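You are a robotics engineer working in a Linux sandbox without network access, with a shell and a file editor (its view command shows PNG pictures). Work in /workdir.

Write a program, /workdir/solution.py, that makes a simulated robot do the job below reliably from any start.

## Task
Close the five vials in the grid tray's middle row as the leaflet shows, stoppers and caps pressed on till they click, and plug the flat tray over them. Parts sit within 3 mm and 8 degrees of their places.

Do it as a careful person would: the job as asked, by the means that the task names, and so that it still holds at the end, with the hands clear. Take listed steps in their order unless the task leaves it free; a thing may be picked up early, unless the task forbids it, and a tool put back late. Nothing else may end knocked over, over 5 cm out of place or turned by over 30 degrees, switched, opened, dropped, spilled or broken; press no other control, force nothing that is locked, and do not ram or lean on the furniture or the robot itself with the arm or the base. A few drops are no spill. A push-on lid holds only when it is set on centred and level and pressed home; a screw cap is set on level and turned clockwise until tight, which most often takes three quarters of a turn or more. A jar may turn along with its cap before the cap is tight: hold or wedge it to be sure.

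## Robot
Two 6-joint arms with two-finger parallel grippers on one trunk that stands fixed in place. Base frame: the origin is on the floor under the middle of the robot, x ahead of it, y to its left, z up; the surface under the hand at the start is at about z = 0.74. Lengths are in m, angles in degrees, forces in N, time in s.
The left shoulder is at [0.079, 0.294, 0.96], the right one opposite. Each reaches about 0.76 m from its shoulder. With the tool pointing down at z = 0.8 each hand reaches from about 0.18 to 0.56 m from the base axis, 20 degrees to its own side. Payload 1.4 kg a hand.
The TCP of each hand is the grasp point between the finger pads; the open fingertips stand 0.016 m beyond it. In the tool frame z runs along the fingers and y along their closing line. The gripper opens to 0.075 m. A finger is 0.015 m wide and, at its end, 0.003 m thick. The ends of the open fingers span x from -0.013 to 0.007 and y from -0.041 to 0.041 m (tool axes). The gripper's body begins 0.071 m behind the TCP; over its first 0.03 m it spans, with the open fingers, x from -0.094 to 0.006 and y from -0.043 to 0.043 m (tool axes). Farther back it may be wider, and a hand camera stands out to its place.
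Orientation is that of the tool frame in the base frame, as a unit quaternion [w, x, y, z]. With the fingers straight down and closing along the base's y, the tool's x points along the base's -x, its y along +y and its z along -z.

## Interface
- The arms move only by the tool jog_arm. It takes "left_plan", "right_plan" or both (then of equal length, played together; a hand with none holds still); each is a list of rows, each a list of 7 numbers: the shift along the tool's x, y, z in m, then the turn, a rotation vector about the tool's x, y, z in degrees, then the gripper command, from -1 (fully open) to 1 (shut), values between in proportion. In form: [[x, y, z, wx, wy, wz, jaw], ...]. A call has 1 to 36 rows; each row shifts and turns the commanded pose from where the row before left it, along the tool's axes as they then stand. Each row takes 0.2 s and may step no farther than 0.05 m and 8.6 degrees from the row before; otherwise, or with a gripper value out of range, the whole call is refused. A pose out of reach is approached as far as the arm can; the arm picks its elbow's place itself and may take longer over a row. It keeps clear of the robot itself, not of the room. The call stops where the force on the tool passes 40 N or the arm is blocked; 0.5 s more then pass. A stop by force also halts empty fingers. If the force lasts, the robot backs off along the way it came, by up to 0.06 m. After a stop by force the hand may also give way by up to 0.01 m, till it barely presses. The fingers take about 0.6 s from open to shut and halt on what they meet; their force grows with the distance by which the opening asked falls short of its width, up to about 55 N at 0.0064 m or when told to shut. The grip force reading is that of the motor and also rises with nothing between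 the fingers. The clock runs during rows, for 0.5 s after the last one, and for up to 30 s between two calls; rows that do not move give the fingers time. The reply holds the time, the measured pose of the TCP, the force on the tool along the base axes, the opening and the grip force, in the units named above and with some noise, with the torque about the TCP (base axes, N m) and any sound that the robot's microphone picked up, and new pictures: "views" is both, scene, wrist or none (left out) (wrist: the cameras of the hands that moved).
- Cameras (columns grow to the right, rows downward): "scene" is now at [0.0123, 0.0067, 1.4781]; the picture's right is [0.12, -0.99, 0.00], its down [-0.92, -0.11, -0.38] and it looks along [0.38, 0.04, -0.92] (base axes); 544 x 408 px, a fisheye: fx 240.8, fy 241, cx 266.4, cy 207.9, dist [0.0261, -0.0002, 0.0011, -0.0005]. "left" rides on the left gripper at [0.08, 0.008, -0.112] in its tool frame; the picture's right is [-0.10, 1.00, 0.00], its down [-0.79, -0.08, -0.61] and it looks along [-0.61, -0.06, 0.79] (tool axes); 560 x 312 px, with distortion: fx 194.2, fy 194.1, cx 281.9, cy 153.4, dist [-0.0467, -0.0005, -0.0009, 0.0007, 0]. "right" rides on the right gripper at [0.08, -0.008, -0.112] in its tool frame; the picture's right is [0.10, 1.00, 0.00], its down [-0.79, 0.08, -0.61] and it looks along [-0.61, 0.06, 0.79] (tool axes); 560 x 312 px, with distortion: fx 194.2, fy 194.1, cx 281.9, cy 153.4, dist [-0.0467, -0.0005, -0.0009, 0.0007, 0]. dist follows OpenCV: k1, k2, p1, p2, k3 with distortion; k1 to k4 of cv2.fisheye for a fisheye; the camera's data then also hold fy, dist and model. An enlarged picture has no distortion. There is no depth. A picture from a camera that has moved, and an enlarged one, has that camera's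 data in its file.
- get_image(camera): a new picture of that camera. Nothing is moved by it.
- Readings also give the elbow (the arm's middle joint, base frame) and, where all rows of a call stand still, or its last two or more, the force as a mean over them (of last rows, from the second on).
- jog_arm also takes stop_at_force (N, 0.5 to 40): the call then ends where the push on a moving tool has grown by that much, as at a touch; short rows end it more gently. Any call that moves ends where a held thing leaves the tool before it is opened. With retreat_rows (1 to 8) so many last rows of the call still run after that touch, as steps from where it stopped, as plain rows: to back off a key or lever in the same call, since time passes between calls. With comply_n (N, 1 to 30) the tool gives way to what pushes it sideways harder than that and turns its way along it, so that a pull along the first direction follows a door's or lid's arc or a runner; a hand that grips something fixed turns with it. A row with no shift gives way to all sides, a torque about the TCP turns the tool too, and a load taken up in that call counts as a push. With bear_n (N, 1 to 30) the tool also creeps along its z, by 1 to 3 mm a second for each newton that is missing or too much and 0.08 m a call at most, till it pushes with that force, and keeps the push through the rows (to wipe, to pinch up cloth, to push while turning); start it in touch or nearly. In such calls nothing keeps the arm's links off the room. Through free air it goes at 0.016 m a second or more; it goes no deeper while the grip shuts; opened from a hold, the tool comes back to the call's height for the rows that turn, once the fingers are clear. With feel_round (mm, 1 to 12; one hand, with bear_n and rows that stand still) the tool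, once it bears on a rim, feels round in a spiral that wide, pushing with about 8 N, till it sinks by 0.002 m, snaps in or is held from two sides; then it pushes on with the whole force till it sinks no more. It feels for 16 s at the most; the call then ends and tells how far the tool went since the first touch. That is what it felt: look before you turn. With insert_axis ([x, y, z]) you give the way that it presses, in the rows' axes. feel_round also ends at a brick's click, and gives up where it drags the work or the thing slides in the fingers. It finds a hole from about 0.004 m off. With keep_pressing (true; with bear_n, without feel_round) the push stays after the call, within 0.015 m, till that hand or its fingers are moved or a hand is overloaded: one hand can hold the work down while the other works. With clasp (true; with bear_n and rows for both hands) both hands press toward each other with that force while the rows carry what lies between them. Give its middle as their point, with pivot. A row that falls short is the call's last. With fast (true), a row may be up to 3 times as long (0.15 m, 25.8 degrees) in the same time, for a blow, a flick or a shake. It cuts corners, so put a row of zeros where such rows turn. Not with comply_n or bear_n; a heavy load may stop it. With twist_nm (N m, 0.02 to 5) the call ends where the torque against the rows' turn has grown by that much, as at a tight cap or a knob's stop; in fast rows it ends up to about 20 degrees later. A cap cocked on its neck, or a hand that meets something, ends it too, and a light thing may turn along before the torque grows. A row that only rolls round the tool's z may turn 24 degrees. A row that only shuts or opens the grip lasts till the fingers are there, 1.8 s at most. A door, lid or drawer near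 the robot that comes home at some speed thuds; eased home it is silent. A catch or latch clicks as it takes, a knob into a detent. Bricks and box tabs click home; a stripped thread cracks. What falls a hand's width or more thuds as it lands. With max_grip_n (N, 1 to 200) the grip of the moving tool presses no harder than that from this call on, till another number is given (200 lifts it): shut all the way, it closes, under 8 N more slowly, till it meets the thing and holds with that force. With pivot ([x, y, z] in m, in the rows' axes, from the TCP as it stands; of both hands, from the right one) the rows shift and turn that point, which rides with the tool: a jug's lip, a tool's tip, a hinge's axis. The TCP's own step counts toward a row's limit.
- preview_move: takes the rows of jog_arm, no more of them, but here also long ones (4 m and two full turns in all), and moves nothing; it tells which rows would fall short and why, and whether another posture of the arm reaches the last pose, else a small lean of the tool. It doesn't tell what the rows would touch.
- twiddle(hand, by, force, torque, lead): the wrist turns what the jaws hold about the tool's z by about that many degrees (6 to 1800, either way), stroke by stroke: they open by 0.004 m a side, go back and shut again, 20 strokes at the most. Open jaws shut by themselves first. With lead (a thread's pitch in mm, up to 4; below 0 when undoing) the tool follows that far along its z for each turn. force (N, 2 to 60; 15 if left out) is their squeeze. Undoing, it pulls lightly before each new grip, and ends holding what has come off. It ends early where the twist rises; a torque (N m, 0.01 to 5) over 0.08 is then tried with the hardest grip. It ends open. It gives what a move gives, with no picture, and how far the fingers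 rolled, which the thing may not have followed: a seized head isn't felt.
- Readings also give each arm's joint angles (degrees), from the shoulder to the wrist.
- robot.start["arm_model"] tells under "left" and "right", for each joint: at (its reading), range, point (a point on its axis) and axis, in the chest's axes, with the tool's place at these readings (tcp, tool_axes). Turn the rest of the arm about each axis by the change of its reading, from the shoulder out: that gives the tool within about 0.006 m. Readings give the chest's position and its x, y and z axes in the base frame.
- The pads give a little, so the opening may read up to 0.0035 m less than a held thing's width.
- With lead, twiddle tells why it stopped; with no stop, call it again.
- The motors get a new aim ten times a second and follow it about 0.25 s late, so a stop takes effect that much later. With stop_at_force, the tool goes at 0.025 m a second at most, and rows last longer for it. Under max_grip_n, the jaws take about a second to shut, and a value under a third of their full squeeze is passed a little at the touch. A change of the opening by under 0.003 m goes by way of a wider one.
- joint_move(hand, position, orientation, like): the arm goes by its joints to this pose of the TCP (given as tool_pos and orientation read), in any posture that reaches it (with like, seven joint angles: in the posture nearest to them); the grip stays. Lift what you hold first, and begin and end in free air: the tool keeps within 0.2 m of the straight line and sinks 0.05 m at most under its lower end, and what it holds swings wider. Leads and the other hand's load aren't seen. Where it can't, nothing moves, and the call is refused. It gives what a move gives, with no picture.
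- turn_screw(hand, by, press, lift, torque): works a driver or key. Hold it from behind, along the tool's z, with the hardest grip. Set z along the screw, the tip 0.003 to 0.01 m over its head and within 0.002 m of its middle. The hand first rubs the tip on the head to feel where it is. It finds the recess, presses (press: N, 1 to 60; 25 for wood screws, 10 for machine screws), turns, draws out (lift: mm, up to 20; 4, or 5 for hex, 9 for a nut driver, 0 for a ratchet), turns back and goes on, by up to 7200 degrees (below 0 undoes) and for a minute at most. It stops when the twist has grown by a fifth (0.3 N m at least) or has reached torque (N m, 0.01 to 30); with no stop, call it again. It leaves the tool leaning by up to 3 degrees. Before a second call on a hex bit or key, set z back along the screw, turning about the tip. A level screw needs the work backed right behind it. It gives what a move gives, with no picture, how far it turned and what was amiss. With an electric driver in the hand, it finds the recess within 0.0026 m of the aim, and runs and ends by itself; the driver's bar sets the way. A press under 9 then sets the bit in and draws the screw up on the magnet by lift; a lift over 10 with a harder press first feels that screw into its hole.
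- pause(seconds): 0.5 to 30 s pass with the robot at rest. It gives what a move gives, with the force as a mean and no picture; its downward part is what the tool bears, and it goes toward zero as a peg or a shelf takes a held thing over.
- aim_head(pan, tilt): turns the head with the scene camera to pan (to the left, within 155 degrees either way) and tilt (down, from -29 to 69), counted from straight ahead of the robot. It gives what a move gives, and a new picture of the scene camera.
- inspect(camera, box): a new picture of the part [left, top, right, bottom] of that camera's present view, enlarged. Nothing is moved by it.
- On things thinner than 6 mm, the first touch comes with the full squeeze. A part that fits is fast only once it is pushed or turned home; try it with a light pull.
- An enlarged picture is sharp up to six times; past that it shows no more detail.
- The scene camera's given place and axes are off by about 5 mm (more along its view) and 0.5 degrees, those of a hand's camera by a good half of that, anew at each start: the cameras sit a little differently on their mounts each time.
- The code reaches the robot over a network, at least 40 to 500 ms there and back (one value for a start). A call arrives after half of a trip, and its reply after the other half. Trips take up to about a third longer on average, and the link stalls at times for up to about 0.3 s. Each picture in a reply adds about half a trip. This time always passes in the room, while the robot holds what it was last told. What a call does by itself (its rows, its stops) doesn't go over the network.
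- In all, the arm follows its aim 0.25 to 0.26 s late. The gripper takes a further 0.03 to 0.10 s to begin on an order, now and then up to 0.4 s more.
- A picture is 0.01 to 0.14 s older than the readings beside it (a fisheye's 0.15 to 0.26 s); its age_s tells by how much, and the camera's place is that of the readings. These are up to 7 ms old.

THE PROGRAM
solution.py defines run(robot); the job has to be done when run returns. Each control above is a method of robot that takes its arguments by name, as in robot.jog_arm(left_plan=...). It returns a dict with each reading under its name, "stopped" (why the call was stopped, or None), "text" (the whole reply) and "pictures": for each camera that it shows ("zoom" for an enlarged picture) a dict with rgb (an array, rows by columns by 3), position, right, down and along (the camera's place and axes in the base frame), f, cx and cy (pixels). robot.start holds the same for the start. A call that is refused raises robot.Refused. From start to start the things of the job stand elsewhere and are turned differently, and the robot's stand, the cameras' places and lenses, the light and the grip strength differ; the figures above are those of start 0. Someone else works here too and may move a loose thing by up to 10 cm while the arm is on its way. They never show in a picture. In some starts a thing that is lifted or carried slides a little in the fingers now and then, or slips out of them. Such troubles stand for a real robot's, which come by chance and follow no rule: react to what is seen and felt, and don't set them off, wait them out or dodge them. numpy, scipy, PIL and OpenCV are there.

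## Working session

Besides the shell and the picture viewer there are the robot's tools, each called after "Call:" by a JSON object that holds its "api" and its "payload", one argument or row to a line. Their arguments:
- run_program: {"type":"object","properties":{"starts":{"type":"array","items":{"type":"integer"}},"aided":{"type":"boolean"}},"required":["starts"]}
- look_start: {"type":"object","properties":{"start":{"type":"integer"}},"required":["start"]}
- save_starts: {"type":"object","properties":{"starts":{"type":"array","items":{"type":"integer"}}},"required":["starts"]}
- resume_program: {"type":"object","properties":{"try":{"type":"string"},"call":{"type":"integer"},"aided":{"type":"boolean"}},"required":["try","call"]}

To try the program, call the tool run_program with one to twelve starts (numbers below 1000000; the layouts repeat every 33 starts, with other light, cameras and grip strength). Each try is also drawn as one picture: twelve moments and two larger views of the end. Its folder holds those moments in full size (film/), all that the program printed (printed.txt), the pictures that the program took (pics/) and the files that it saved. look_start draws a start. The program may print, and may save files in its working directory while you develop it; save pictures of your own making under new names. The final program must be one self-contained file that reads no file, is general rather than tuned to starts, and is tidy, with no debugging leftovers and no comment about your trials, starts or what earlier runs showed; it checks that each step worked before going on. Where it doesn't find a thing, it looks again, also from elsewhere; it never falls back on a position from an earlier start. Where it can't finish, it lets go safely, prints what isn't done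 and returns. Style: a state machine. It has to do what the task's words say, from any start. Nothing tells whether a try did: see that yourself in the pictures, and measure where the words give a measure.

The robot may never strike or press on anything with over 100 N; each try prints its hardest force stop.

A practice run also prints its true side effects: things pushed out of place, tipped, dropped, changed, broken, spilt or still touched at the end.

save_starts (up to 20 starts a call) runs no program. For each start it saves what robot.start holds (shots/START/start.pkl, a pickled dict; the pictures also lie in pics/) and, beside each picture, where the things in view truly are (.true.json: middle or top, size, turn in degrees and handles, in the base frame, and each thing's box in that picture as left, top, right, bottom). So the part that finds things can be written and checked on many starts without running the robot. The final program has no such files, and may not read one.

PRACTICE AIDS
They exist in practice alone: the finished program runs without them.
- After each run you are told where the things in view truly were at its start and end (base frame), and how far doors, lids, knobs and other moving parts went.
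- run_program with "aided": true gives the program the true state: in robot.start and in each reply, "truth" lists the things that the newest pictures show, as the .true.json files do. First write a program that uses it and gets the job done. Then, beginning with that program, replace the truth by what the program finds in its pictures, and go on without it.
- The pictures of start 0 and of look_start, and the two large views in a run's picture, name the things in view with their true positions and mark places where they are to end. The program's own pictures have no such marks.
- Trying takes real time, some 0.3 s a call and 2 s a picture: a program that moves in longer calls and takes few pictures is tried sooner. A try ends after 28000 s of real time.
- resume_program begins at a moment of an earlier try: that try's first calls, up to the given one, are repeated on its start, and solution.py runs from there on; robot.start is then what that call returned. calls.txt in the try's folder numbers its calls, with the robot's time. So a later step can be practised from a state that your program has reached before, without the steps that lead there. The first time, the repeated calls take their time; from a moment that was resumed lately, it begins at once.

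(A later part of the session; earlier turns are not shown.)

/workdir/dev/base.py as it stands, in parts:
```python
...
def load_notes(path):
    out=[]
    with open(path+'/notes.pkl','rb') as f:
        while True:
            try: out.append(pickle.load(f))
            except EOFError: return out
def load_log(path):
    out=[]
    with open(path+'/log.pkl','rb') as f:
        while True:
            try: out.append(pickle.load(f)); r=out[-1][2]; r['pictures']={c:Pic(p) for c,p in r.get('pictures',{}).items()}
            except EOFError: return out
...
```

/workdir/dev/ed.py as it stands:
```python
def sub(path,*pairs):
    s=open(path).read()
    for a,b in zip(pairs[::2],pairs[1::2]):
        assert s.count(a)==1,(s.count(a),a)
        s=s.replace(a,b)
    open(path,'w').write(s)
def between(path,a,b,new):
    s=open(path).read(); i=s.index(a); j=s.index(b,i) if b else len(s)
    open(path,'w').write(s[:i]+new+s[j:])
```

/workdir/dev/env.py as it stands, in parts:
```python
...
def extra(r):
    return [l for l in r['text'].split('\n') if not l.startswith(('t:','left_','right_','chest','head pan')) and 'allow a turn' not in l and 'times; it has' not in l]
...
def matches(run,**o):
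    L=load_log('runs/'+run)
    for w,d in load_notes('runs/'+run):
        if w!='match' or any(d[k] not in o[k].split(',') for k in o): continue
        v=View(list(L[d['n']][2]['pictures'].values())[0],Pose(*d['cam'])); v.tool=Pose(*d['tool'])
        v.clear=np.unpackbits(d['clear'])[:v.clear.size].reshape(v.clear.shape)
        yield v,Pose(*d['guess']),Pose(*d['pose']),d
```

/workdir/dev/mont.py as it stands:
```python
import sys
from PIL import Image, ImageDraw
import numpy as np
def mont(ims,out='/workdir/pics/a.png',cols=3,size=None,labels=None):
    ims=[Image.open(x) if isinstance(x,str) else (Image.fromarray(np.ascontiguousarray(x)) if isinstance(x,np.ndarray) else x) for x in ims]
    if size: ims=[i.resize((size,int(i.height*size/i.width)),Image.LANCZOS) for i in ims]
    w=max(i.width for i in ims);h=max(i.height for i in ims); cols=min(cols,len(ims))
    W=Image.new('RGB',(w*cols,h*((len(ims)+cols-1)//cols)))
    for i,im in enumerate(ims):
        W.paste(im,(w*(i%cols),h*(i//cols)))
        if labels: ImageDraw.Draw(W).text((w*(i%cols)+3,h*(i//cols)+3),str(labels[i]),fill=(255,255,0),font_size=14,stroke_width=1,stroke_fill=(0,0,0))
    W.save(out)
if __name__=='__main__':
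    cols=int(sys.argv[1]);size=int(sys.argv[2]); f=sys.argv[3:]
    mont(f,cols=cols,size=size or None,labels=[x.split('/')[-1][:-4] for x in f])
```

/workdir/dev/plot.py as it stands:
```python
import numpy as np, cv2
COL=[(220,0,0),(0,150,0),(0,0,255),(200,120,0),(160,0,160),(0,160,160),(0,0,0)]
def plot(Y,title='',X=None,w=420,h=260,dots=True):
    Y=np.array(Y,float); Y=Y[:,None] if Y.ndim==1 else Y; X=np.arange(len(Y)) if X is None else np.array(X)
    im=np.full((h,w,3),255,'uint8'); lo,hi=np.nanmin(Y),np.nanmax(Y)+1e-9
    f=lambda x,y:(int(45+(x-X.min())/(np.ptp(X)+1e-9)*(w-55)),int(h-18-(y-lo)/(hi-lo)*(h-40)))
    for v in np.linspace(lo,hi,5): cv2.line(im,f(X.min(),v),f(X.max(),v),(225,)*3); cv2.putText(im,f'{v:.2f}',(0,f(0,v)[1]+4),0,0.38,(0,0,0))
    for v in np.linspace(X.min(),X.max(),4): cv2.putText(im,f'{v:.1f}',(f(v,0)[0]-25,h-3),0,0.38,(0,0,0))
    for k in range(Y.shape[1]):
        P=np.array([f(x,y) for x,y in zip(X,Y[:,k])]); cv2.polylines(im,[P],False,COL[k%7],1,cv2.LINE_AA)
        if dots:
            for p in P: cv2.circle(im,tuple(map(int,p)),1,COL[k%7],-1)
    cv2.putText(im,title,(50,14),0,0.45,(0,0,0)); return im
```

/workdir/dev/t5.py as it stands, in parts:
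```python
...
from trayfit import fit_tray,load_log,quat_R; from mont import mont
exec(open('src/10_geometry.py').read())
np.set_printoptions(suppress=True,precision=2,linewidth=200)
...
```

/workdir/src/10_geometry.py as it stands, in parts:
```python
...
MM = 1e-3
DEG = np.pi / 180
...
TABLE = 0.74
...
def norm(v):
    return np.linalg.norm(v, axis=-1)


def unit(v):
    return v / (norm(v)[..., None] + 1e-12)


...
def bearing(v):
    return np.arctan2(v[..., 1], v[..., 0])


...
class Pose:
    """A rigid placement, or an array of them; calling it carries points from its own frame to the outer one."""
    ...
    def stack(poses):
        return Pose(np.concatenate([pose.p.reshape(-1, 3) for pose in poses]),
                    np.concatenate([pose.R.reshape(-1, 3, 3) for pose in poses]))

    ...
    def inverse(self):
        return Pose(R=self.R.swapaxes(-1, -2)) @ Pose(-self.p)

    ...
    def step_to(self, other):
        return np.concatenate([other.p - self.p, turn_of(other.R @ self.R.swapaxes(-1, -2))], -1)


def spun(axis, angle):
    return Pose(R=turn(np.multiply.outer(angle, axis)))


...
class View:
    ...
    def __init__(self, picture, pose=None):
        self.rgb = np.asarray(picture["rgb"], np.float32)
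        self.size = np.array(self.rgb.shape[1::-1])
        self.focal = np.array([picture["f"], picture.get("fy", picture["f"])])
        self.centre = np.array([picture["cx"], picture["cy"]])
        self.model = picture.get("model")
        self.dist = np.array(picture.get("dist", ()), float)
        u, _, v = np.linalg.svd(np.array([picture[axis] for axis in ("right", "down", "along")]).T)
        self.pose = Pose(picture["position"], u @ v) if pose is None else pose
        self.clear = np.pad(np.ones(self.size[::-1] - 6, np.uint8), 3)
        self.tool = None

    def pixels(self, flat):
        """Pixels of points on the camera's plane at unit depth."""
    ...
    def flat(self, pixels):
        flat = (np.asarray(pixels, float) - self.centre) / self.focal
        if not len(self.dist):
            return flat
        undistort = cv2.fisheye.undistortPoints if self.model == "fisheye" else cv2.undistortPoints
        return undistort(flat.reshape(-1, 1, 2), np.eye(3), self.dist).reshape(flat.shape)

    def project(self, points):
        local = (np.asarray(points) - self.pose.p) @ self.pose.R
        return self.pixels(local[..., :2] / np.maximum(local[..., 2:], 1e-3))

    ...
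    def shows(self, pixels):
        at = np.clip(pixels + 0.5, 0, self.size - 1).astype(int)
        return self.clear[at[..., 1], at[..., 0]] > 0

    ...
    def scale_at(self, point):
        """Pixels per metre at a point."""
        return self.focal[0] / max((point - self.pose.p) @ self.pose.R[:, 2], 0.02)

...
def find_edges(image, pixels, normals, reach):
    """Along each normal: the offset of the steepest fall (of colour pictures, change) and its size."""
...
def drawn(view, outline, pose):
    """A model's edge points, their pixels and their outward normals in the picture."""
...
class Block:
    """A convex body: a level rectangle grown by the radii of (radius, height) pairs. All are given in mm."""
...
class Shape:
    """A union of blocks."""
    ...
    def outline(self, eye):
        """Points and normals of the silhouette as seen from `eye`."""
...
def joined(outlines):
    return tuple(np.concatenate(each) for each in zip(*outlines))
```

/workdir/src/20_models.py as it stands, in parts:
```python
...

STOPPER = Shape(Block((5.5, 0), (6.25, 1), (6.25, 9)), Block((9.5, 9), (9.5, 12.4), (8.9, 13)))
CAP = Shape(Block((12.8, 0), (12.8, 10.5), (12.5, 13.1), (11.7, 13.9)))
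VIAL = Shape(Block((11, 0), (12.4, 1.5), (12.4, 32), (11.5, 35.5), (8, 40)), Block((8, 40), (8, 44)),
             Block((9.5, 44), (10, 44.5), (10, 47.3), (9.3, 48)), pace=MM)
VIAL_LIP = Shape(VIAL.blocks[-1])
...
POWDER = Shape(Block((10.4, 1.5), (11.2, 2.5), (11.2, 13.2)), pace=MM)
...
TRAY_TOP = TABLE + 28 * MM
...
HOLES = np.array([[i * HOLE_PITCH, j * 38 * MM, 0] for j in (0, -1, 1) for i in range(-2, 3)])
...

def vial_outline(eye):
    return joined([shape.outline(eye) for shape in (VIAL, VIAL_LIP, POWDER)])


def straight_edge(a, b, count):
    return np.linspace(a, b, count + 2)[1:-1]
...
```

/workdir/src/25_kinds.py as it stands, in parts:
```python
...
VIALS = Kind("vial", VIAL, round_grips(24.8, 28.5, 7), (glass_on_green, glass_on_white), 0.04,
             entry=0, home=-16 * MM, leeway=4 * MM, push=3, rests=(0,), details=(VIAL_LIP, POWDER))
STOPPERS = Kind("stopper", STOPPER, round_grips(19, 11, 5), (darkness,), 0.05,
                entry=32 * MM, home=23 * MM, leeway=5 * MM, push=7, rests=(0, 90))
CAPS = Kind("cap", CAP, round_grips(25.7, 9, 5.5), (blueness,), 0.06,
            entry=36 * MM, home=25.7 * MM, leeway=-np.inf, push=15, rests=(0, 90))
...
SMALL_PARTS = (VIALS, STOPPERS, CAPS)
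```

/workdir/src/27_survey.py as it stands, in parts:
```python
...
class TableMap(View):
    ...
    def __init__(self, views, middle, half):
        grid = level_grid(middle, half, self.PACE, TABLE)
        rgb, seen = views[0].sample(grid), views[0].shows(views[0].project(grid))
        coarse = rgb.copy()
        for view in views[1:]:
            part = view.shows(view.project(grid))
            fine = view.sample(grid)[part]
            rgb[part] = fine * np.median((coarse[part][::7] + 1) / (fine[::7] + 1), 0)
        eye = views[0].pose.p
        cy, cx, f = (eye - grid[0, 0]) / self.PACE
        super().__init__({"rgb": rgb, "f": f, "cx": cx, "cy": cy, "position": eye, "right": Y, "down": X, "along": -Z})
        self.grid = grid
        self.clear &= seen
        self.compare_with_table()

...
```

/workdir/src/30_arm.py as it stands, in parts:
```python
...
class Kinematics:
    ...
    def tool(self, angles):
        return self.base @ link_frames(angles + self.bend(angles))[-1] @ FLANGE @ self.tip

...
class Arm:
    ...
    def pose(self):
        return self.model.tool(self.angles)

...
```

View /workdir/pics/a.png

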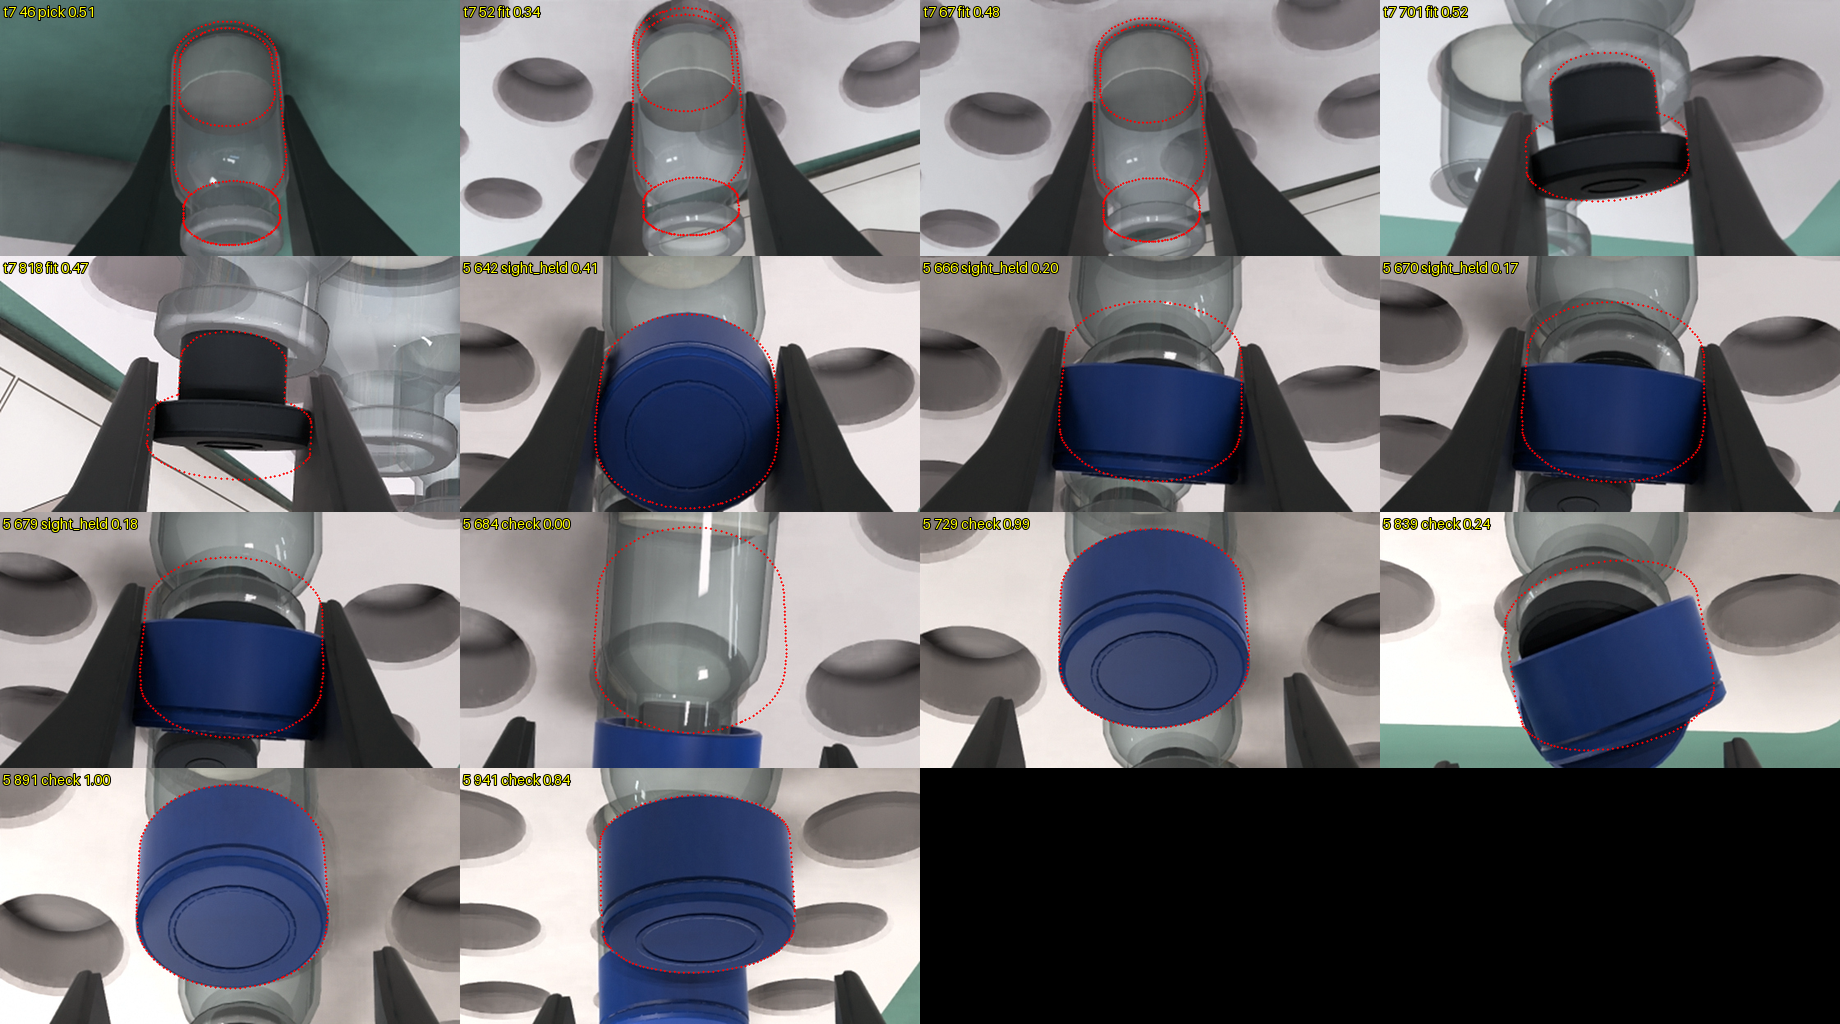

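```bash
cd /workdir/dev && python3 - <<'E'
from env import *
import re
for run in ['016_start2','016_start4']+[f'018_start{s}' for s in (0,1,3,5,7,10,14,16)]:
    L=load_log('runs/'+run); st=[(int(m[1]),m[2],m[3]) for m in re.finditer(r'^#(\d+) t=\d+ (\w+) (\w+)',open(f'runs/{run}/printed.txt').read(),re.M)]
    out=[]
    for i,(n,k,r) in enumerate(L):
        if r.get('heard'):
            s=[x for x in st if x[0]<i][-1]; h='left' if 'left_plan' in k else 'right'
            out.append(f"{i}:{s[2][0]}{s[1][0]}{'G' if 'max_grip_n' in k else ''}:{r['heard']}({L[i-1][2].get(h+'_ft_force',[0,0,99])[2]:.0f}>{r[h+'_ft_force'][2]:.0f})")
    print(run,*out)
L=load_log('runs/018_start5')
for i in (668,677,832): print(i,extra(L[i][2]))
for i in (616,637,665,669,678,683,813,833,838,845):
    print(i,[(t['name'].split()[-1],t['centre'],{k:v for k,v in t.items() if k not in ('name','centre','box','boxes')}) for t in L[i][2].get('truth',[]) if norm(np.array(t['centre'][:2])-([.477,-.025] if i<700 else [.477,.019]))<.02])
E
```

```text
016_start2 422:sP:snap(5>4) 482:sP:snap(4>4) 590:sP:snap(1>1) 647:sP:snap(1>1) 708:sP:snap(5>7) 748:cF:snap(9>9) 807:cF:snap(7>8) 867:cF:snap(10>8) 914:cF:snap(7>8) 967:cF:snap(9>6)
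016_start4 344:sP:snap(3>6) 445:sP:snap(3>8) 499:sP:snap(4>8) 603:sP:snap(3>8) 675:sP:snap(2>3) 715:cF:snap(8>8) 774:cF:snap(7>11) 831:cF:snap(7>7) 881:cF:snap(8>8) 935:cF:snap(8>10)
018_start0 406:sP:snap(2>10) 465:sP:snap(5>7) 530:sP:snap(3>4) 585:sP:snap(4>7) 675:sP:snap(5>1) 724:cF:snap(10>13) 774:cF:snap(7>12) 828:cF:snap(6>8) 877:cF:snap(3>8) 925:cF:snap(4>11)
018_start1 395:sP:snap(-1>-1) 759:sF:snap(3>8) 762:sF:pop(99>3) 805:sF:snap(11>15) 808:sF:pop(99>4)
018_start3 359:sP:snap(4>5) 414:sP:snap(-2>0) 471:sP:snap(1>4) 568:sP:snap(4>5) 653:sP:snap(3>4)
018_start5 352:sP:snap(3>4) 411:sP:snap(2>9) 470:sP:snap(2>5) 525:sP:snap(3>6) 584:sP:snap(4>6) 668:cF:pop(6>-3) 677:cF:snap(-0>2) 722:cF:snap(7>12) 832:cF:snap(25>26) 884:cF:snap(6>9) 934:cF:snap(9>11)
018_start7 602:sP:snap(3>3) 658:sP:snap(4>5)
018_start10 519:sP:snap(3>4) 579:sP:snap(3>4) 879:sP:snap(3>3)
018_start14 345:sP:snap(1>2) 403:sP:snap(2>3) 456:sP:snap(3>6) 519:sP:snap(2>4) 585:sP:snap(2>1)
018_start16 344:sP:snap(2>2) 398:sP:snap(-3>-0) 453:sP:snap(-2>-2)
668 ['heard: pop']
677 ['heard: snap']
832 ['heard: snap']
616 [('vial', [0.476, -0.025, 0.776], {'size': [0.025, 0.025, 0.048], 'yaw': -102.0, 'tilt': 0, 'foot_top_z': [0.752, 0.8]}), ('stopper', [0.476, -0.025, 0.798], {'size': [0.019, 0.019, 0.013], 'yaw': 111.0, 'tilt': 0, 'foot_top_z': [0.791, 0.804]}), ('cap', [0.475, -0.028, 0.822], {'size': [0.026, 0.026, 0.014], 'yaw': 116.0, 'tilt': 1, 'foot_top_z': [0.815, 0.829]})]
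637 [('vial', [0.476, -0.025, 0.776], {'size': [0.025, 0.025, 0.048], 'yaw': -100.0, 'tilt': 0, 'foot_top_z': [0.752, 0.8]}), ('stopper', [0.476, -0.025, 0.797], {'size': [0.019, 0.019, 0.013], 'yaw': 110.0, 'tilt': 1, 'foot_top_z': [0.791, 0.804]}), ('cap', [0.477, -0.027, 0.802], {'size': [0.026, 0.026, 0.014], 'yaw': 118.0, 'tilt': 30, 'foot_top_z': [0.788, 0.817]})]
665 [('vial', [0.476, -0.025, 0.776], {'size': [0.025, 0.025, 0.048], 'yaw': -103.0, 'tilt': 1, 'foot_top_z': [0.751, 0.8]}), ('stopper', [0.477, -0.026, 0.797], {'size': [0.019, 0.019, 0.013], 'yaw': 102.0, 'tilt': 1, 'foot_top_z': [0.79, 0.804]}), ('cap', [0.477, -0.023, 0.803], {'size': [0.026, 0.026, 0.014], 'yaw': 108.0, 'tilt': 30, 'foot_top_z': [0.788, 0.817]})]
669 [('vial', [0.476, -0.028, 0.788], {'size': [0.025, 0.025, 0.048], 'yaw': -105.0, 'tilt': 4, 'foot_top_z': [0.763, 0.812]}), ('stopper', [0.475, -0.029, 0.811], {'size': [0.019, 0.019, 0.013], 'yaw': 100.0, 'tilt': 4, 'foot_top_z': [0.803, 0.818]}), ('cap', [0.475, -0.026, 0.816], {'size': [0.026, 0.026, 0.014], 'yaw': 108.0, 'tilt': 30, 'foot_top_z': [0.802, 0.83]})]
678 [('vial', [0.476, -0.036, 0.792], {'size': [0.025, 0.025, 0.048], 'yaw': -105.0, 'tilt': 2, 'foot_top_z': [0.768, 0.816]}), ('stopper', [0.476, -0.036, 0.814], {'size': [0.019, 0.019, 0.013], 'yaw': 100.0, 'tilt': 2, 'foot_top_z': [0.807, 0.82]}), ('cap', [0.476, -0.032, 0.82], {'size': [0.026, 0.026, 0.014], 'yaw': 108.0, 'tilt': 32, 'foot_top_z': [0.806, 0.835]})]
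683 [('vial', [0.476, -0.015, 0.784], {'size': [0.025, 0.025, 0.048], 'yaw': -116.0, 'tilt': 45, 'foot_top_z': [0.755, 0.812]})]
813 [('vial', [0.477, 0.021, 0.777], {'size': [0.025, 0.025, 0.048], 'yaw': -137.0, 'tilt': 9, 'foot_top_z': [0.751, 0.804]}), ('cap', [0.478, 0.001, 0.8], {'size': [0.026, 0.026, 0.014], 'yaw': 119.0, 'tilt': 53, 'foot_top_z': [0.782, 0.817]}), ('stopper', [0.476, 0.024, 0.799], {'size': [0.019, 0.019, 0.013], 'yaw': 165.0, 'tilt': 9, 'foot_top_z': [0.79, 0.807]})]
833 [('vial', [0.478, 0.021, 0.777], {'size': [0.025, 0.025, 0.048], 'yaw': -137.0, 'tilt': 9, 'foot_top_z': [0.751, 0.804]}), ('cap', [0.48, 0.001, 0.797], {'size': [0.026, 0.026, 0.014], 'yaw': 120.0, 'tilt': 56, 'foot_top_z': [0.78, 0.815]}), ('stopper', [0.478, 0.024, 0.799], {'size': [0.019, 0.019, 0.013], 'yaw': 165.0, 'tilt': 9, 'foot_top_z': [0.79, 0.807]})]
838 [('vial', [0.476, 0.021, 0.778], {'size': [0.025, 0.025, 0.048], 'yaw': -137.0, 'tilt': 10, 'foot_top_z': [0.751, 0.804]}), ('cap', [0.478, 0.001, 0.798], {'size': [0.026, 0.026, 0.014], 'yaw': 120.0, 'tilt': 55, 'foot_top_z': [0.781, 0.816]}), ('stopper', [0.475, 0.024, 0.799], {'size': [0.019, 0.019, 0.013], 'yaw': 165.0, 'tilt': 10, 'foot_top_z': [0.79, 0.807]})]
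845 [('vial', [0.476, 0.021, 0.778], {'size': [0.025, 0.025, 0.048], 'yaw': -137.0, 'tilt': 10, 'foot_top_z': [0.751, 0.804]}), ('cap', [0.478, 0.001, 0.798], {'size': [0.026, 0.026, 0.014], 'yaw': 120.0, 'tilt': 55, 'foot_top_z': [0.781, 0.816]}), ('stopper', [0.475, 0.024, 0.799], {'size': [0.019, 0.019, 0.013], 'yaw': 165.0, 'tilt': 10, 'foot_top_z': [0.79, 0.807]})]
```

```bash
cd /workdir && sed -n '5,24p' runs/018_start7/printed.txt | cut -c1-200; cd dev; python3 - <<'E'
from env import *
for kind in ('vial','stopper','cap'):
  for run in [f'018_start{s}' for s in (0,1,3,5,7,10,14,16)]:
    N=[d for w,d in load_notes('runs/'+run) if d['kind']==kind and d['fn']=='sight_resting']
    if N: print(kind[0],run[9:],' '.join(f"{(d['pose'][0][2]-TABLE)*1e3:.0f}/{d['share']*100:.0f}" for d in N[:16]))
E
```

```text
#9 t=10 CALIBRATE vial [0 0 0 0 0]
   learn 7.7 [0.1]
   learn 5.7 [1.  0.8]
   learn 1.6 [0.9 0.9 0.1]
   learn 2.1 [1.1 0.6 0.5 1.2]
   learn 3.3 [1.2 0.9 0.2 1.  2.1]
   learn 1.1 [1.1 0.9 0.3 1.  2.1 0.8]
   learn 0.6 [0.9 1.1 0.3 1.1 2.  0.8 0.3]
   errors [ 0.1 -0.6  0.3  0.6 -0.6  0.6  0.2 -0.3 -0.2 -0.1 -0.2] [ 1.4 -2.   0.1] mount [ 2.9 -1.1 -1.6]
#27 t=76 SURVEY vial [0 0 0 0 0]
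   seen [5, 5, 5, 1] tray [529.1  76.8 768. ] 86.8
#35 t=81 CHOOSE vial [0 0 0 0 0]
   plan left seat 3 cost 1.5 part [426.8 195.4 740. ] tilt 0 slant 20 [-4.2  0.  38.8] [-18.  31.  24.  18.  13. -36.] [-21.  51. -15.  33.  -0.   2.]
#35 t=81 PICK vial [0 0 0 0 0]
    #37 resting [  2.7   2.  -11.5] [-0.5  0.6 -0. ] tilt 0.8 0.46 166
    #42 resting [0.5 1.9 2. ] [ 0.5 -0.8  0. ] tilt 0.3 0.47 170
    #46 held [1.2 0.3 0.6] [ 0.6 -1.7  0.1] tilt 2.0 0.51 140
#47 t=104 CARRY vial [0 0 0 0 0]
    #49 tray [-1.1 -2.2 -1.5] [-0.1 -0.1 -0.2] tilt 0.1 0.98 298
#49 t=108 FIT vial [0 0 0 0 0]
v 0 3/85 3/84 2/78 2/71 0/69 -0/79 -10/44 2/77 1/85 1/55 -1/75
v 1 2/53 0/77 -11/45 -9/45 -2/78 -2/81 -12/50 -11/42 -3/78 -3/79 2/80 2/80 -4/69 -4/77
v 3 -0/77 -0/80 -0/65 -0/73 -1/76 -0/73 0/66 -0/83 0/69 0/74
v 5 2/68 1/81 2/70 2/78 1/61 0/80 3/77 3/78 0/76 -1/77
v 7 -12/46 -10/47 1/71 1/77 0/76 -0/79 0/76 -0/79 4/80 4/85 0/71 -0/77
v 10 0/73 -0/79 1/77 0/79 -3/72 -3/80 1/81 2/82 -2/73 -2/64
v 14 3/76 3/84 -0/71 -0/69 -1/72 -0/75 0/64 -1/72 1/82 1/72
v 16 -1/72 -1/81 0/84 -0/82 -1/57 -1/75 -1/62 -1/59 3/63 3/62
s 0 -1/93 -1/84 1/100 1/87 -2/99 -2/90 -2/93 -2/85 -2/99 -1/97 -2/99 -1/96
s 1 -3/97 -2/95 -0/100 -0/98 -1/98 -1/99 -4/95 -3/99 -1/99 -0/99 -2/97 -2/92
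s 3 -2/91 -2/92 -2/96 -1/95 -2/95 -2/96 0/0 -0/76 -0/97 -2/99 -2/99 -2/99 -2/99
s 5 -4/97 -3/81 2/88 2/84 -4/94 -3/82 -5/85 -4/77 -4/88 -3/82
s 7 -3/95 -4/84 -2/85 -2/88 -3/90 -3/88 4/99 4/97 4/98 4/93 -3/94 -1/44 -3/97 -2/80
s 10 -1/100 -1/98 -1/97 -1/100 -1/99 -0/99 -0/96 0/94 -3/99 -3/99 -3/99 -3/98 -2/98 -1/100 0/97 1/96
s 14 1/97 2/94 -2/99 -1/97 -2/94 -1/97 1/97 1/99 0/98 1/98
s 16 -2/99 -2/99 -0/99 0/99 -3/98 -2/98 -2/93 -2/99 -0/99 -0/99 -1/98 -0/99 -0/99 -0/97 0/0 -0/99
c 0 1/100 2/93 -1/99 -1/95 -1/100 -1/96 -1/100 -1/91 -1/99 -1/96
c 5 2/99 2/94 4/99 4/96 1/100 1/88 2/100 2/95 8/91 8/68
```

```bash
cd /workdir/dev; cat > t16.py <<'E'
"""held part relative to its seat at hover: estimate minus truth, in the frame (along sight, left, up)"""
from env import *
res={}
for run in sys.argv[1:]:
    run=run.split('/')[-1]; L=load_log('runs/'+run); tray=None
    for w,d in load_notes('runs/'+run):
        if w!='match': continue
        p=Pose(*d['pose'])
        if d['fn']=='sight_tray': tray=p; tn=d['n']; ts=d['share']
        elif d['fn']=='sight_held' and d['who']!='pick' and d['share']>.6 and abs(tn-d['n'])==1 and ts>.6:
            k={x.name:x for x in SMALL_PARTS}[d['kind']]; T=L[d['n']][2]['truth']+L[tn][2]['truth']; c=p(k.shape.centre)
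            h=tray(HOLES[:5]); s=norm(h-p.p).argmin()
            if p.p[2]-h[s][2]<k.entry+2*MM: continue
            near=lambda name,q:min((t for t in T if t['name'].endswith(name)),key=lambda t:norm(t['centre']-q))
            a=np.array(near(k.name,c)['centre']); tt=near('grid tray',c); TT=spun(Z,(tt['yaw']+180)*DEG)+np.r_[tt['centre'][:2],TRAY_TOP]; b=TT(HOLES[s])
            if k is not VIALS: b=(b+2*np.r_[near('vial',b)['centre'][:2],TRAY_TOP])/3
            e=((c-h[s])-(a-b))@spun(Z,bearing(c-d['cam'][0])).R*1e3
            if norm(e)<6: res.setdefault((k.name,run,L[d['n']][1]['camera'][0]),[]).append(e)
for kn in ('vial','stopper','cap'):
    print(kn,' '.join(f"{k[1][9:]}{k[2]}{np.mean(v,0)}" for k,v in res.items() if k[0]==kn))
    A=np.array([np.mean(v,0) for k,v in res.items() if k[0]==kn]); print('   mean',A.mean(0),'std',A.std(0))
E
P=1 python3 t16.py ../runs/018*
```

```text
vial 0r[-1.2  0.8  0.2] 1r[-1.   0.3  0.1] 1l[-0.8 -0.   0.4] 10r[-0.4  0.7  0.1] 10l[-0.5 -0.   0.5] 14r[-0.2  0.5  0.5] 14l[-0.6  0.3  0.4] 16l[-0.7  0.4  0.2] 16r[-1.9  1.6  0.1] 3l[-1.   0.1  0.4] 5r[-0.3  0.2  0.9] 7l[-1.5  0.4  0.4] 7r[-0.2  0.3  0.7]
   mean [-0.8  0.4  0.4] std [0.5 0.4 0.2]
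stopper 0r[ 1.9 -0.1 -1.9] 0l[ 2.7  0.8 -1. ] 1l[ 2.2  0.9 -0.9] 1r[ 3.1  0.2 -0.6] 10r[ 1.3  0.2 -0.5] 10l[ 2.4 -0.5 -0.6] 14l[ 2.8  1.4 -0.7] 14r[ 2.5 -0.1 -1.3] 16l[ 2.2  0.4 -0.3] 16r[ 1.5  0.4 -0.5] 3l[ 2.8  0.4 -1. ] 3r[ 3.2  0.1 -0.9] 5l[ 2.3  1.1 -2. ] 5r[ 2.6 -1.  -2.3] 7l[ 2.5  0.9 -1.8] 7r[ 2.3 -0.1 -0.9]
   mean [ 2.4  0.3 -1.1] std [0.5 0.6 0.6]
cap 0l[ 2.   1.  -0.7] 0r[ 1.6  0.3 -0.6] 5r[ 1.6 -0.4 -1.3] 5l[ 1.   0.7 -1.2]
   mean [ 1.5  0.4 -1. ] std [0.3 0.5 0.3]
```

```bash
cd /workdir/dev; cat > t17.py <<'E'
"""edge residuals (mm, + = outside the model) by model height, for side edges"""
from env import *
import collections
runs=[f'018_start{s}' for s in (0,1,3,5,7,10,14,16)]+['016_start2','016_start4']
R=collections.defaultdict(list)
for run in runs:
    for v,g,p,d in matches(run,kind='stopper,cap'):
        if 'sight_resting' not in (d['fn'],d['who']) or d['share']<.8: continue
        k=STOPPERS if d['kind']=='stopper' else CAPS
        pts,px,nr=drawn(v,k.outline,p); ok=v.shows(px)
        off,size=find_edges(k.features[0](v.rgb),px,nr,4); off2,_=find_edges(v.rgb,px,nr,4)
        sc=v.scale_at(p.p)*1e-3; up=unit(v.project(p(Z*.01))-v.project(p.p)); side=nr@up
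        for P,o,o2,s in zip(pts[ok]*1e3,off[ok],off2[ok],side[ok]): R[k.name,round(P[2]/1.5)*1.5,round(np.hypot(*P[:2])*2)/2,int(round(s*1.4))].append((o/sc,o2/sc))
for key in sorted(R):
    if len(R[key])>100: print(key,len(R[key]),np.median(R[key],0))
E
P=3 python3 t17.py
```

```text
('cap', 0.0, 13.0, -1) 1755 [0.003 0.035]
('cap', 0.0, 13.0, 0) 369 [-0.06   0.011]
('cap', 1.5, 13.0, 0) 152 [-0.059 -0.004]
('cap', 3.0, 13.0, 0) 157 [-0.051 -0.038]
('cap', 4.5, 13.0, 0) 185 [-0.043 -0.069]
('cap', 6.0, 13.0, 0) 152 [-0.048 -0.079]
('cap', 7.5, 13.0, 0) 187 [-0.06  -0.088]
('cap', 9.0, 13.0, 0) 155 [-0.059 -0.079]
('cap', 10.5, 13.0, 0) 210 [-0.045 -0.042]
('cap', 12.0, 12.5, 0) 157 [0.18  0.196]
('cap', 13.5, 11.5, 1) 1264 [-0.011 -0.038]
('cap', 13.5, 12.5, 0) 242 [0.178 0.184]
('cap', 13.5, 12.5, 1) 658 [0.043 0.003]
('stopper', 0.0, 5.5, -1) 2106 [0.044 0.063]
('stopper', 0.0, 6.0, -1) 183 [0.207 0.215]
('stopper', 1.5, 6.0, -1) 774 [0.06  0.088]
('stopper', 1.5, 6.0, 0) 501 [-0.037 -0.023]
('stopper', 1.5, 6.5, 0) 237 [-0.051 -0.024]
('stopper', 3.0, 6.0, 0) 152 [-0.067 -0.048]
('stopper', 3.0, 6.5, 0) 380 [-0.061 -0.04 ]
('stopper', 4.5, 6.5, 0) 258 [-0.048 -0.031]
('stopper', 6.0, 6.5, 0) 112 [-0.026 -0.008]
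('stopper', 9.0, 9.5, -1) 2176 [-0.058 -0.045]
('stopper', 9.0, 9.5, 0) 777 [-0.014  0.003]
('stopper', 10.5, 9.5, 0) 484 [0.042 0.06 ]
('stopper', 12.0, 9.5, 0) 1076 [0.04  0.056]
('stopper', 12.0, 9.5, 1) 1324 [-0.016 -0.001]
('stopper', 13.5, 9.0, 1) 3474 [0.002 0.015]
```

```bash
cd /workdir/dev; cat > t18.py <<'E'
"""shift between a wide picture and the enlargement taken right after it"""
from env import *
for run in [f'018_start{s}' for s in (0,1,3,5,7,10)]:
    out={'l':[],'r':[]}; last=None
    for v,g,p,d in matches(run,kind='stopper'):
        if d['fn']=='sight_tray': last=(v,d['n'])
        elif last and d['n']==last[1]+1 and d['fn']=='sight_held':
            w=last[0]; px=np.stack(np.meshgrid(np.arange(560),np.arange(312)),-1)
            up=cv2.remap(w.rgb,w.pixels(v.flat(px)).astype('float32'),None,cv2.INTER_CUBIC).mean(2)
            k=v.focal[0]/w.focal[0]; z=cv2.GaussianBlur(v.rgb.mean(2),(0,0),.7*k)
            _,M=cv2.findTransformECC(z,up,np.eye(2,3,dtype='float32'),cv2.MOTION_TRANSLATION)
            out['l' if v.tool.inverse(v.pose.p)[1]>0 else 'r'].append(M[:,2]/k)
    print(run,[(k,len(o),np.median(o,0),np.std(o,0)) for k,o in out.items() if o])
print(v.centre,v.focal,w.centre)
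E
P=2 python3 t18.py
```

```text
018_start0 [('l', 6, array([-0.44, -0.39]), array([0.06, 0.03])), ('r', 6, array([-0.57, -0.34]), array([0.01, 0.03]))]
018_start1 [('l', 4, array([-0.55, -0.45]), array([0.01, 0.07])), ('r', 60, array([-0.55, -0.46]), array([0.05, 0.07]))]
018_start3 [('l', 10, array([-0.49, -0.51]), array([0.04, 0.04])), ('r', 2, array([-0.48, -0.51]), array([0.02, 0.01]))]
018_start5 [('l', 8, array([-0.47, -0.34]), array([0.03, 0.06])), ('r', 2, array([-0.53, -0.31]), array([0.01, 0.01]))]
018_start7 [('l', 10, array([-0.4 , -0.38]), array([0.05, 0.1 ])), ('r', 7, array([-0.48, -0.46]), array([0.05, 0.06]))]
018_start10 [('l', 4, array([-0.52, -0.5 ]), array([0.01, 0.01])), ('r', 11, array([-0.5 , -0.43]), array([0.03, 0.07]))]
[281.9 153.4] [194.2 194.1] [281.9 153.4]
```

```bash
cd /workdir/dev; cat > t19.py <<'E'
"""in-hand changes between pick and hover; jumps of things between truth samples"""
from env import *
import re
for run in sys.argv[1:]:
    run=run.split('/')[-1]; L=load_log('runs/'+run); prev=None; out=[]
    st=[(int(m[1]),m[2],m[3]) for m in re.finditer(r'^#(\d+) t=\d+ (\w+) (\w+)',open(f'runs/{run}/printed.txt').read(),re.M)]
    for w,d in load_notes('runs/'+run):
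        if w=='match' and 'sight_held' in (d['fn'],d['who']):
            if prev and prev['who']=='pick':
                s=Pose(*d['guess']).step_to(Pose(*d['pose']))
                if norm(s[:3])>.7*MM or norm(s[3:])>2*DEG or d['share']<.5: out.append(f"{d['n']}{d['kind'][0]} {s[:3]*1e3} {norm(s[3:])/DEG:.0f}deg {d['share']:.2f};")
            prev=d
    print(run,*out); last={}
    for i,(n,k,r) in enumerate(L):
        for t in r.get('truth') or []:
            if 'tray' in t['name']:
                p=np.array(t['centre'])
                if t['name'] in last and norm(p-last[t['name']][1])>.006: print('    ',t['name'],last[t['name']][0],'->',i,[x for x in st if x[0]<i][-1],(p-last[t['name']][1])*1e3,t['yaw'])
                last[t['name']]=(i,p)
E
python3 t19.py ../runs/018*; sed -n '192,197p;218,227p' ../runs/018_start3/printed.txt | cut -c1-200
```

```text
018_start0 177v [-1.5  1.2 -3. ] 0deg 0.38; 240v [-0.2 -0.8 -3.1] 2deg 0.42; 297v [ 0.2 -1.   0.1] 1deg 0.52; 434s [-0.1 -0.3  0.2] 2deg 0.96; 639s [ 0.3 -0.5  2.2] 0deg 0.87;
018_start1
018_start10 270v [-0.7  0.1 -0.2] 1deg 0.82;
     flat white cover tray 33 -> 34 (33, 'PICK', 'vial') [-90. -92.  -2.] -41.0
     long white grid tray 390 -> 391 (371, 'FIT', 'stopper') [-25.  -8.   0.] -95.0
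018_start14
018_start16 220v [ 0.8 -0.2  1.1] 1deg 0.67;
018_start3 51v [-2.1  0.9 -3.7] 1deg 0.32;
018_start5 172v [-0.4  3.2 -2.7] 1deg 0.41; 227v [-0.1 -0.4 -2.9] 3deg 0.41; 271v [-0.5 -3.6 -1.7] 1deg 0.35; 439s [ 0.  -0.2  0.8] 0deg 1.00; 497s [0.  0.4 0.2] 2deg 1.00;
018_start7 52v [-2.9  0.7 -1.3] 5deg 0.34; 277v [-1.3  0.6 -3.2] 1deg 0.33; 320v [-1.1  0.8 -3. ] 1deg 0.37; 447v [ 0.3  0.6 -0.2] 0deg 0.75; 630s [-0.1  0.3  0.3] 3deg 1.00; 1031s [ 0.1  0.1 -0.1] 3deg 1.00;
     long white grid tray 871 -> 872 (871, 'RECOVER', 'stopper') [-50.  48.   0.] -111.0
#509 t=734 CHOOSE stopper [1 1 2 2 2]
   plan right seat 0 cost 0.8 part [470.5  25.8 740. ] tilt 0 slant 40 [-6.6  0.  22.4] [ 36.  45.  10.  -3.  15. -17.] [ 24.  60. -33.  26.  18. -20.]
#509 t=734 PICK stopper [1 1 2 2 2]
    #512 resting [0. 0. 0.] [0. 0. 0.] tilt 0.0 0.0 0
pick: the stopper is not where it was seen
#512 t=749 RECOVER stopper [1 1 2 2 2]
    #572  [ 1.1  2.5 -0.9] [-0.8  0.8  0. ] tilt 0.8 0.99 77
#572 t=831 SURVEY stopper [2 1 2 2 2]
   seen [0, 1, 5, 1] tray [611.9  68.5 768. ] 91.9
#580 t=839 CHOOSE stopper [2 1 2 2 2]
   plan left seat 1 cost 1.0 part [670.2 262.7 740. ] tilt 0 slant 42 [-6.8  0.  22.2] [ -2.  58. -13.   2.  -6.   8.] [-21.  63. -37.  31. -30.  41.]
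#580 t=839 PICK stopper [2 1 2 2 2]
    #582 resting [ 0.9 -4.3 -2.2] [0.1 0.5 0. ] tilt 0.5 0.99 117
    #587 resting [-0.4  1.4  0.7] [0.1 0.  0. ] tilt 0.5 0.99 121
pick: the stopper is not in the grip
#594 t=867 RECOVER stopper [2 1 2 2 2]
```

```bash
cd /workdir/dev; python3 - <<'E'
from env import *
L=load_log('runs/018_start3')
for i in range(591,598):
    n,k,r=L[i]; print(i,n,{a:(len(b) if isinstance(b,list) else b) for a,b in k.items()},r.get('t'),r.get('left_gripper_width'),r.get('left_gripper_force'),extra(r)[:2],[(t['centre'],t['tilt']) for t in r.get('truth') or [] if 'stopper' in t['name'] and t['centre'][1]>.2])
import collections
for s in (0,1,5,7,16):
    L=load_log(f'runs/018_start{s}'); o=[]
    for i,(n,k,r) in enumerate(L):
        if k.get('max_grip_n')==30:
            h='left' if 'left_plan' in k else 'right'; nx=[x[2] for x in L[i+1:i+6] if x[0]=='jog_arm']
            o.append(f"{r['t']-L[i-1][2].get('t',0):.1f}s {r[h+'_gripper_width']*1e3:.1f}/{r[h+'_gripper_force']:.0f}>{nx[1][h+'_gripper_width']*1e3:.1f}/{nx[1][h+'_gripper_force']:.0f}")
    print(s,*o[3:9],sep='  ')
E
```

```text
591 jog_arm {'left_plan': 2} 861.9 0.0334 0.1 [] [([0.655, 0.264, 0.746], 0)]
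592 jog_arm {'left_plan': 2} 863.0 0.0334 0.1 [] [([0.655, 0.264, 0.746], 0)]
593 jog_arm {'left_plan': 2} 864.2 0.0334 0.1 [] [([0.655, 0.264, 0.746], 0)]
594 jog_arm {'left_plan': 3, 'max_grip_n': 30} 866.7 0.0 26.3 [] [([0.65, 0.265, 0.747], 0)]
595 jog_arm {'left_plan': 35} 874.5 0.0 26.1 [] [([0.648, 0.265, 0.746], 0)]
596 aim_head {'pan': 0, 'tilt': 66} 875.7 0.0 26.5 [] [([0.648, 0.265, 0.746], 0)]
597 inspect {'camera': 'scene', 'box': 4} None None None [] []
0  2.0s 23.5/27>23.5/26  2.2s 23.0/27>23.0/27  2.2s 18.1/27>18.1/26  2.0s 17.7/27>17.7/27  2.0s 18.0/27>18.0/27  2.1s 17.6/27>17.6/27
1  1.8s 22.8/27>22.8/27  1.7s 23.6/27>23.6/28  1.9s 17.7/28>17.7/28  1.8s 17.6/28>17.6/28  2.0s 17.6/28>17.6/28  1.8s 17.7/27>17.7/28
5  1.8s 22.7/29>22.7/29  2.0s 23.8/28>23.8/29  2.1s 17.5/29>17.5/29  1.9s 18.0/29>18.0/29  1.8s 17.5/29>17.5/29  2.3s 17.8/29>17.8/29
7  1.8s 23.7/27>23.7/28  2.0s 23.8/28>23.8/28  1.8s 23.6/26>23.6/26  1.9s 17.5/28>17.5/28  1.8s 17.8/28>17.8/28  1.8s 17.6/28>17.6/28
16  2.0s 23.0/27>23.0/27  1.8s 23.2/27>23.2/28  1.8s 17.8/28>17.8/28  1.8s 17.6/27>17.6/27  1.8s 17.4/28>17.4/28  1.8s 17.6/27>17.6/28
```

```bash
cd /workdir
python3 - <<'E'
import sys; sys.path.insert(0,'dev')
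from ed import *
sub('src/10_geometry.py','self.centre = np.array([picture["cx"], picture["cy"]])','self.centre = np.array([picture["cx"], picture["cy"]]) - 0.5')
sub('src/27_survey.py','cy, cx, f = (eye - grid[0, 0]) / self.PACE','cy, cx, f = (eye - grid[0, 0]) / self.PACE + [0.5, 0.5, 0]')
sub('src/20_models.py','STOPPER = Shape(Block((5.5, 0), (6.25, 1), (6.25, 9)), Block((9.5, 9), (9.5, 12.4), (8.9, 13)))','STOPPER = Shape(Block((5.5, 0), (6.1, 0.7), (6.1, 8.9)), Block((9.35, 8.9), (9.35, 12.2), (8.75, 12.8)))',
 'CAP = Shape(Block((12.8, 0), (12.8, 10.5), (12.5, 13.1), (11.7, 13.9)))','CAP = Shape(Block((12.6, 0), (12.6, 12.6), (11.6, 13.7)))',
 '''def vial_outline(eye):
    return joined([shape.outline(eye) for shape in (VIAL, VIAL_LIP, POWDER)])


''','')
E
cd dev; python3 - <<'E'
from env import *
ims=[];lab=[]
for run,ns in (('018_start5',(172,)),('018_start7',(277,37)),('018_start1',None),('018_start0',(177,)),('018_start16',(220,))):
    for v,g,p,d in matches(run,kind='vial'):
        if (d['n'] in ns if ns else d['share']<.46):
            im=v.rgb[:,160:400]; im=np.clip((im-im.min())*255/np.percentile(im,97),0,255).astype('uint8')
            ims.append(cv2.resize(im,None,fx=2.5,fy=2.5,interpolation=cv2.INTER_CUBIC)); lab.append(f"{run[-2:]} {d['n']} {d['share']:.2f}")
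            if not ns: break
mont(ims,cols=3,size=560,labels=lab)
E
```

```text
(no output)
```

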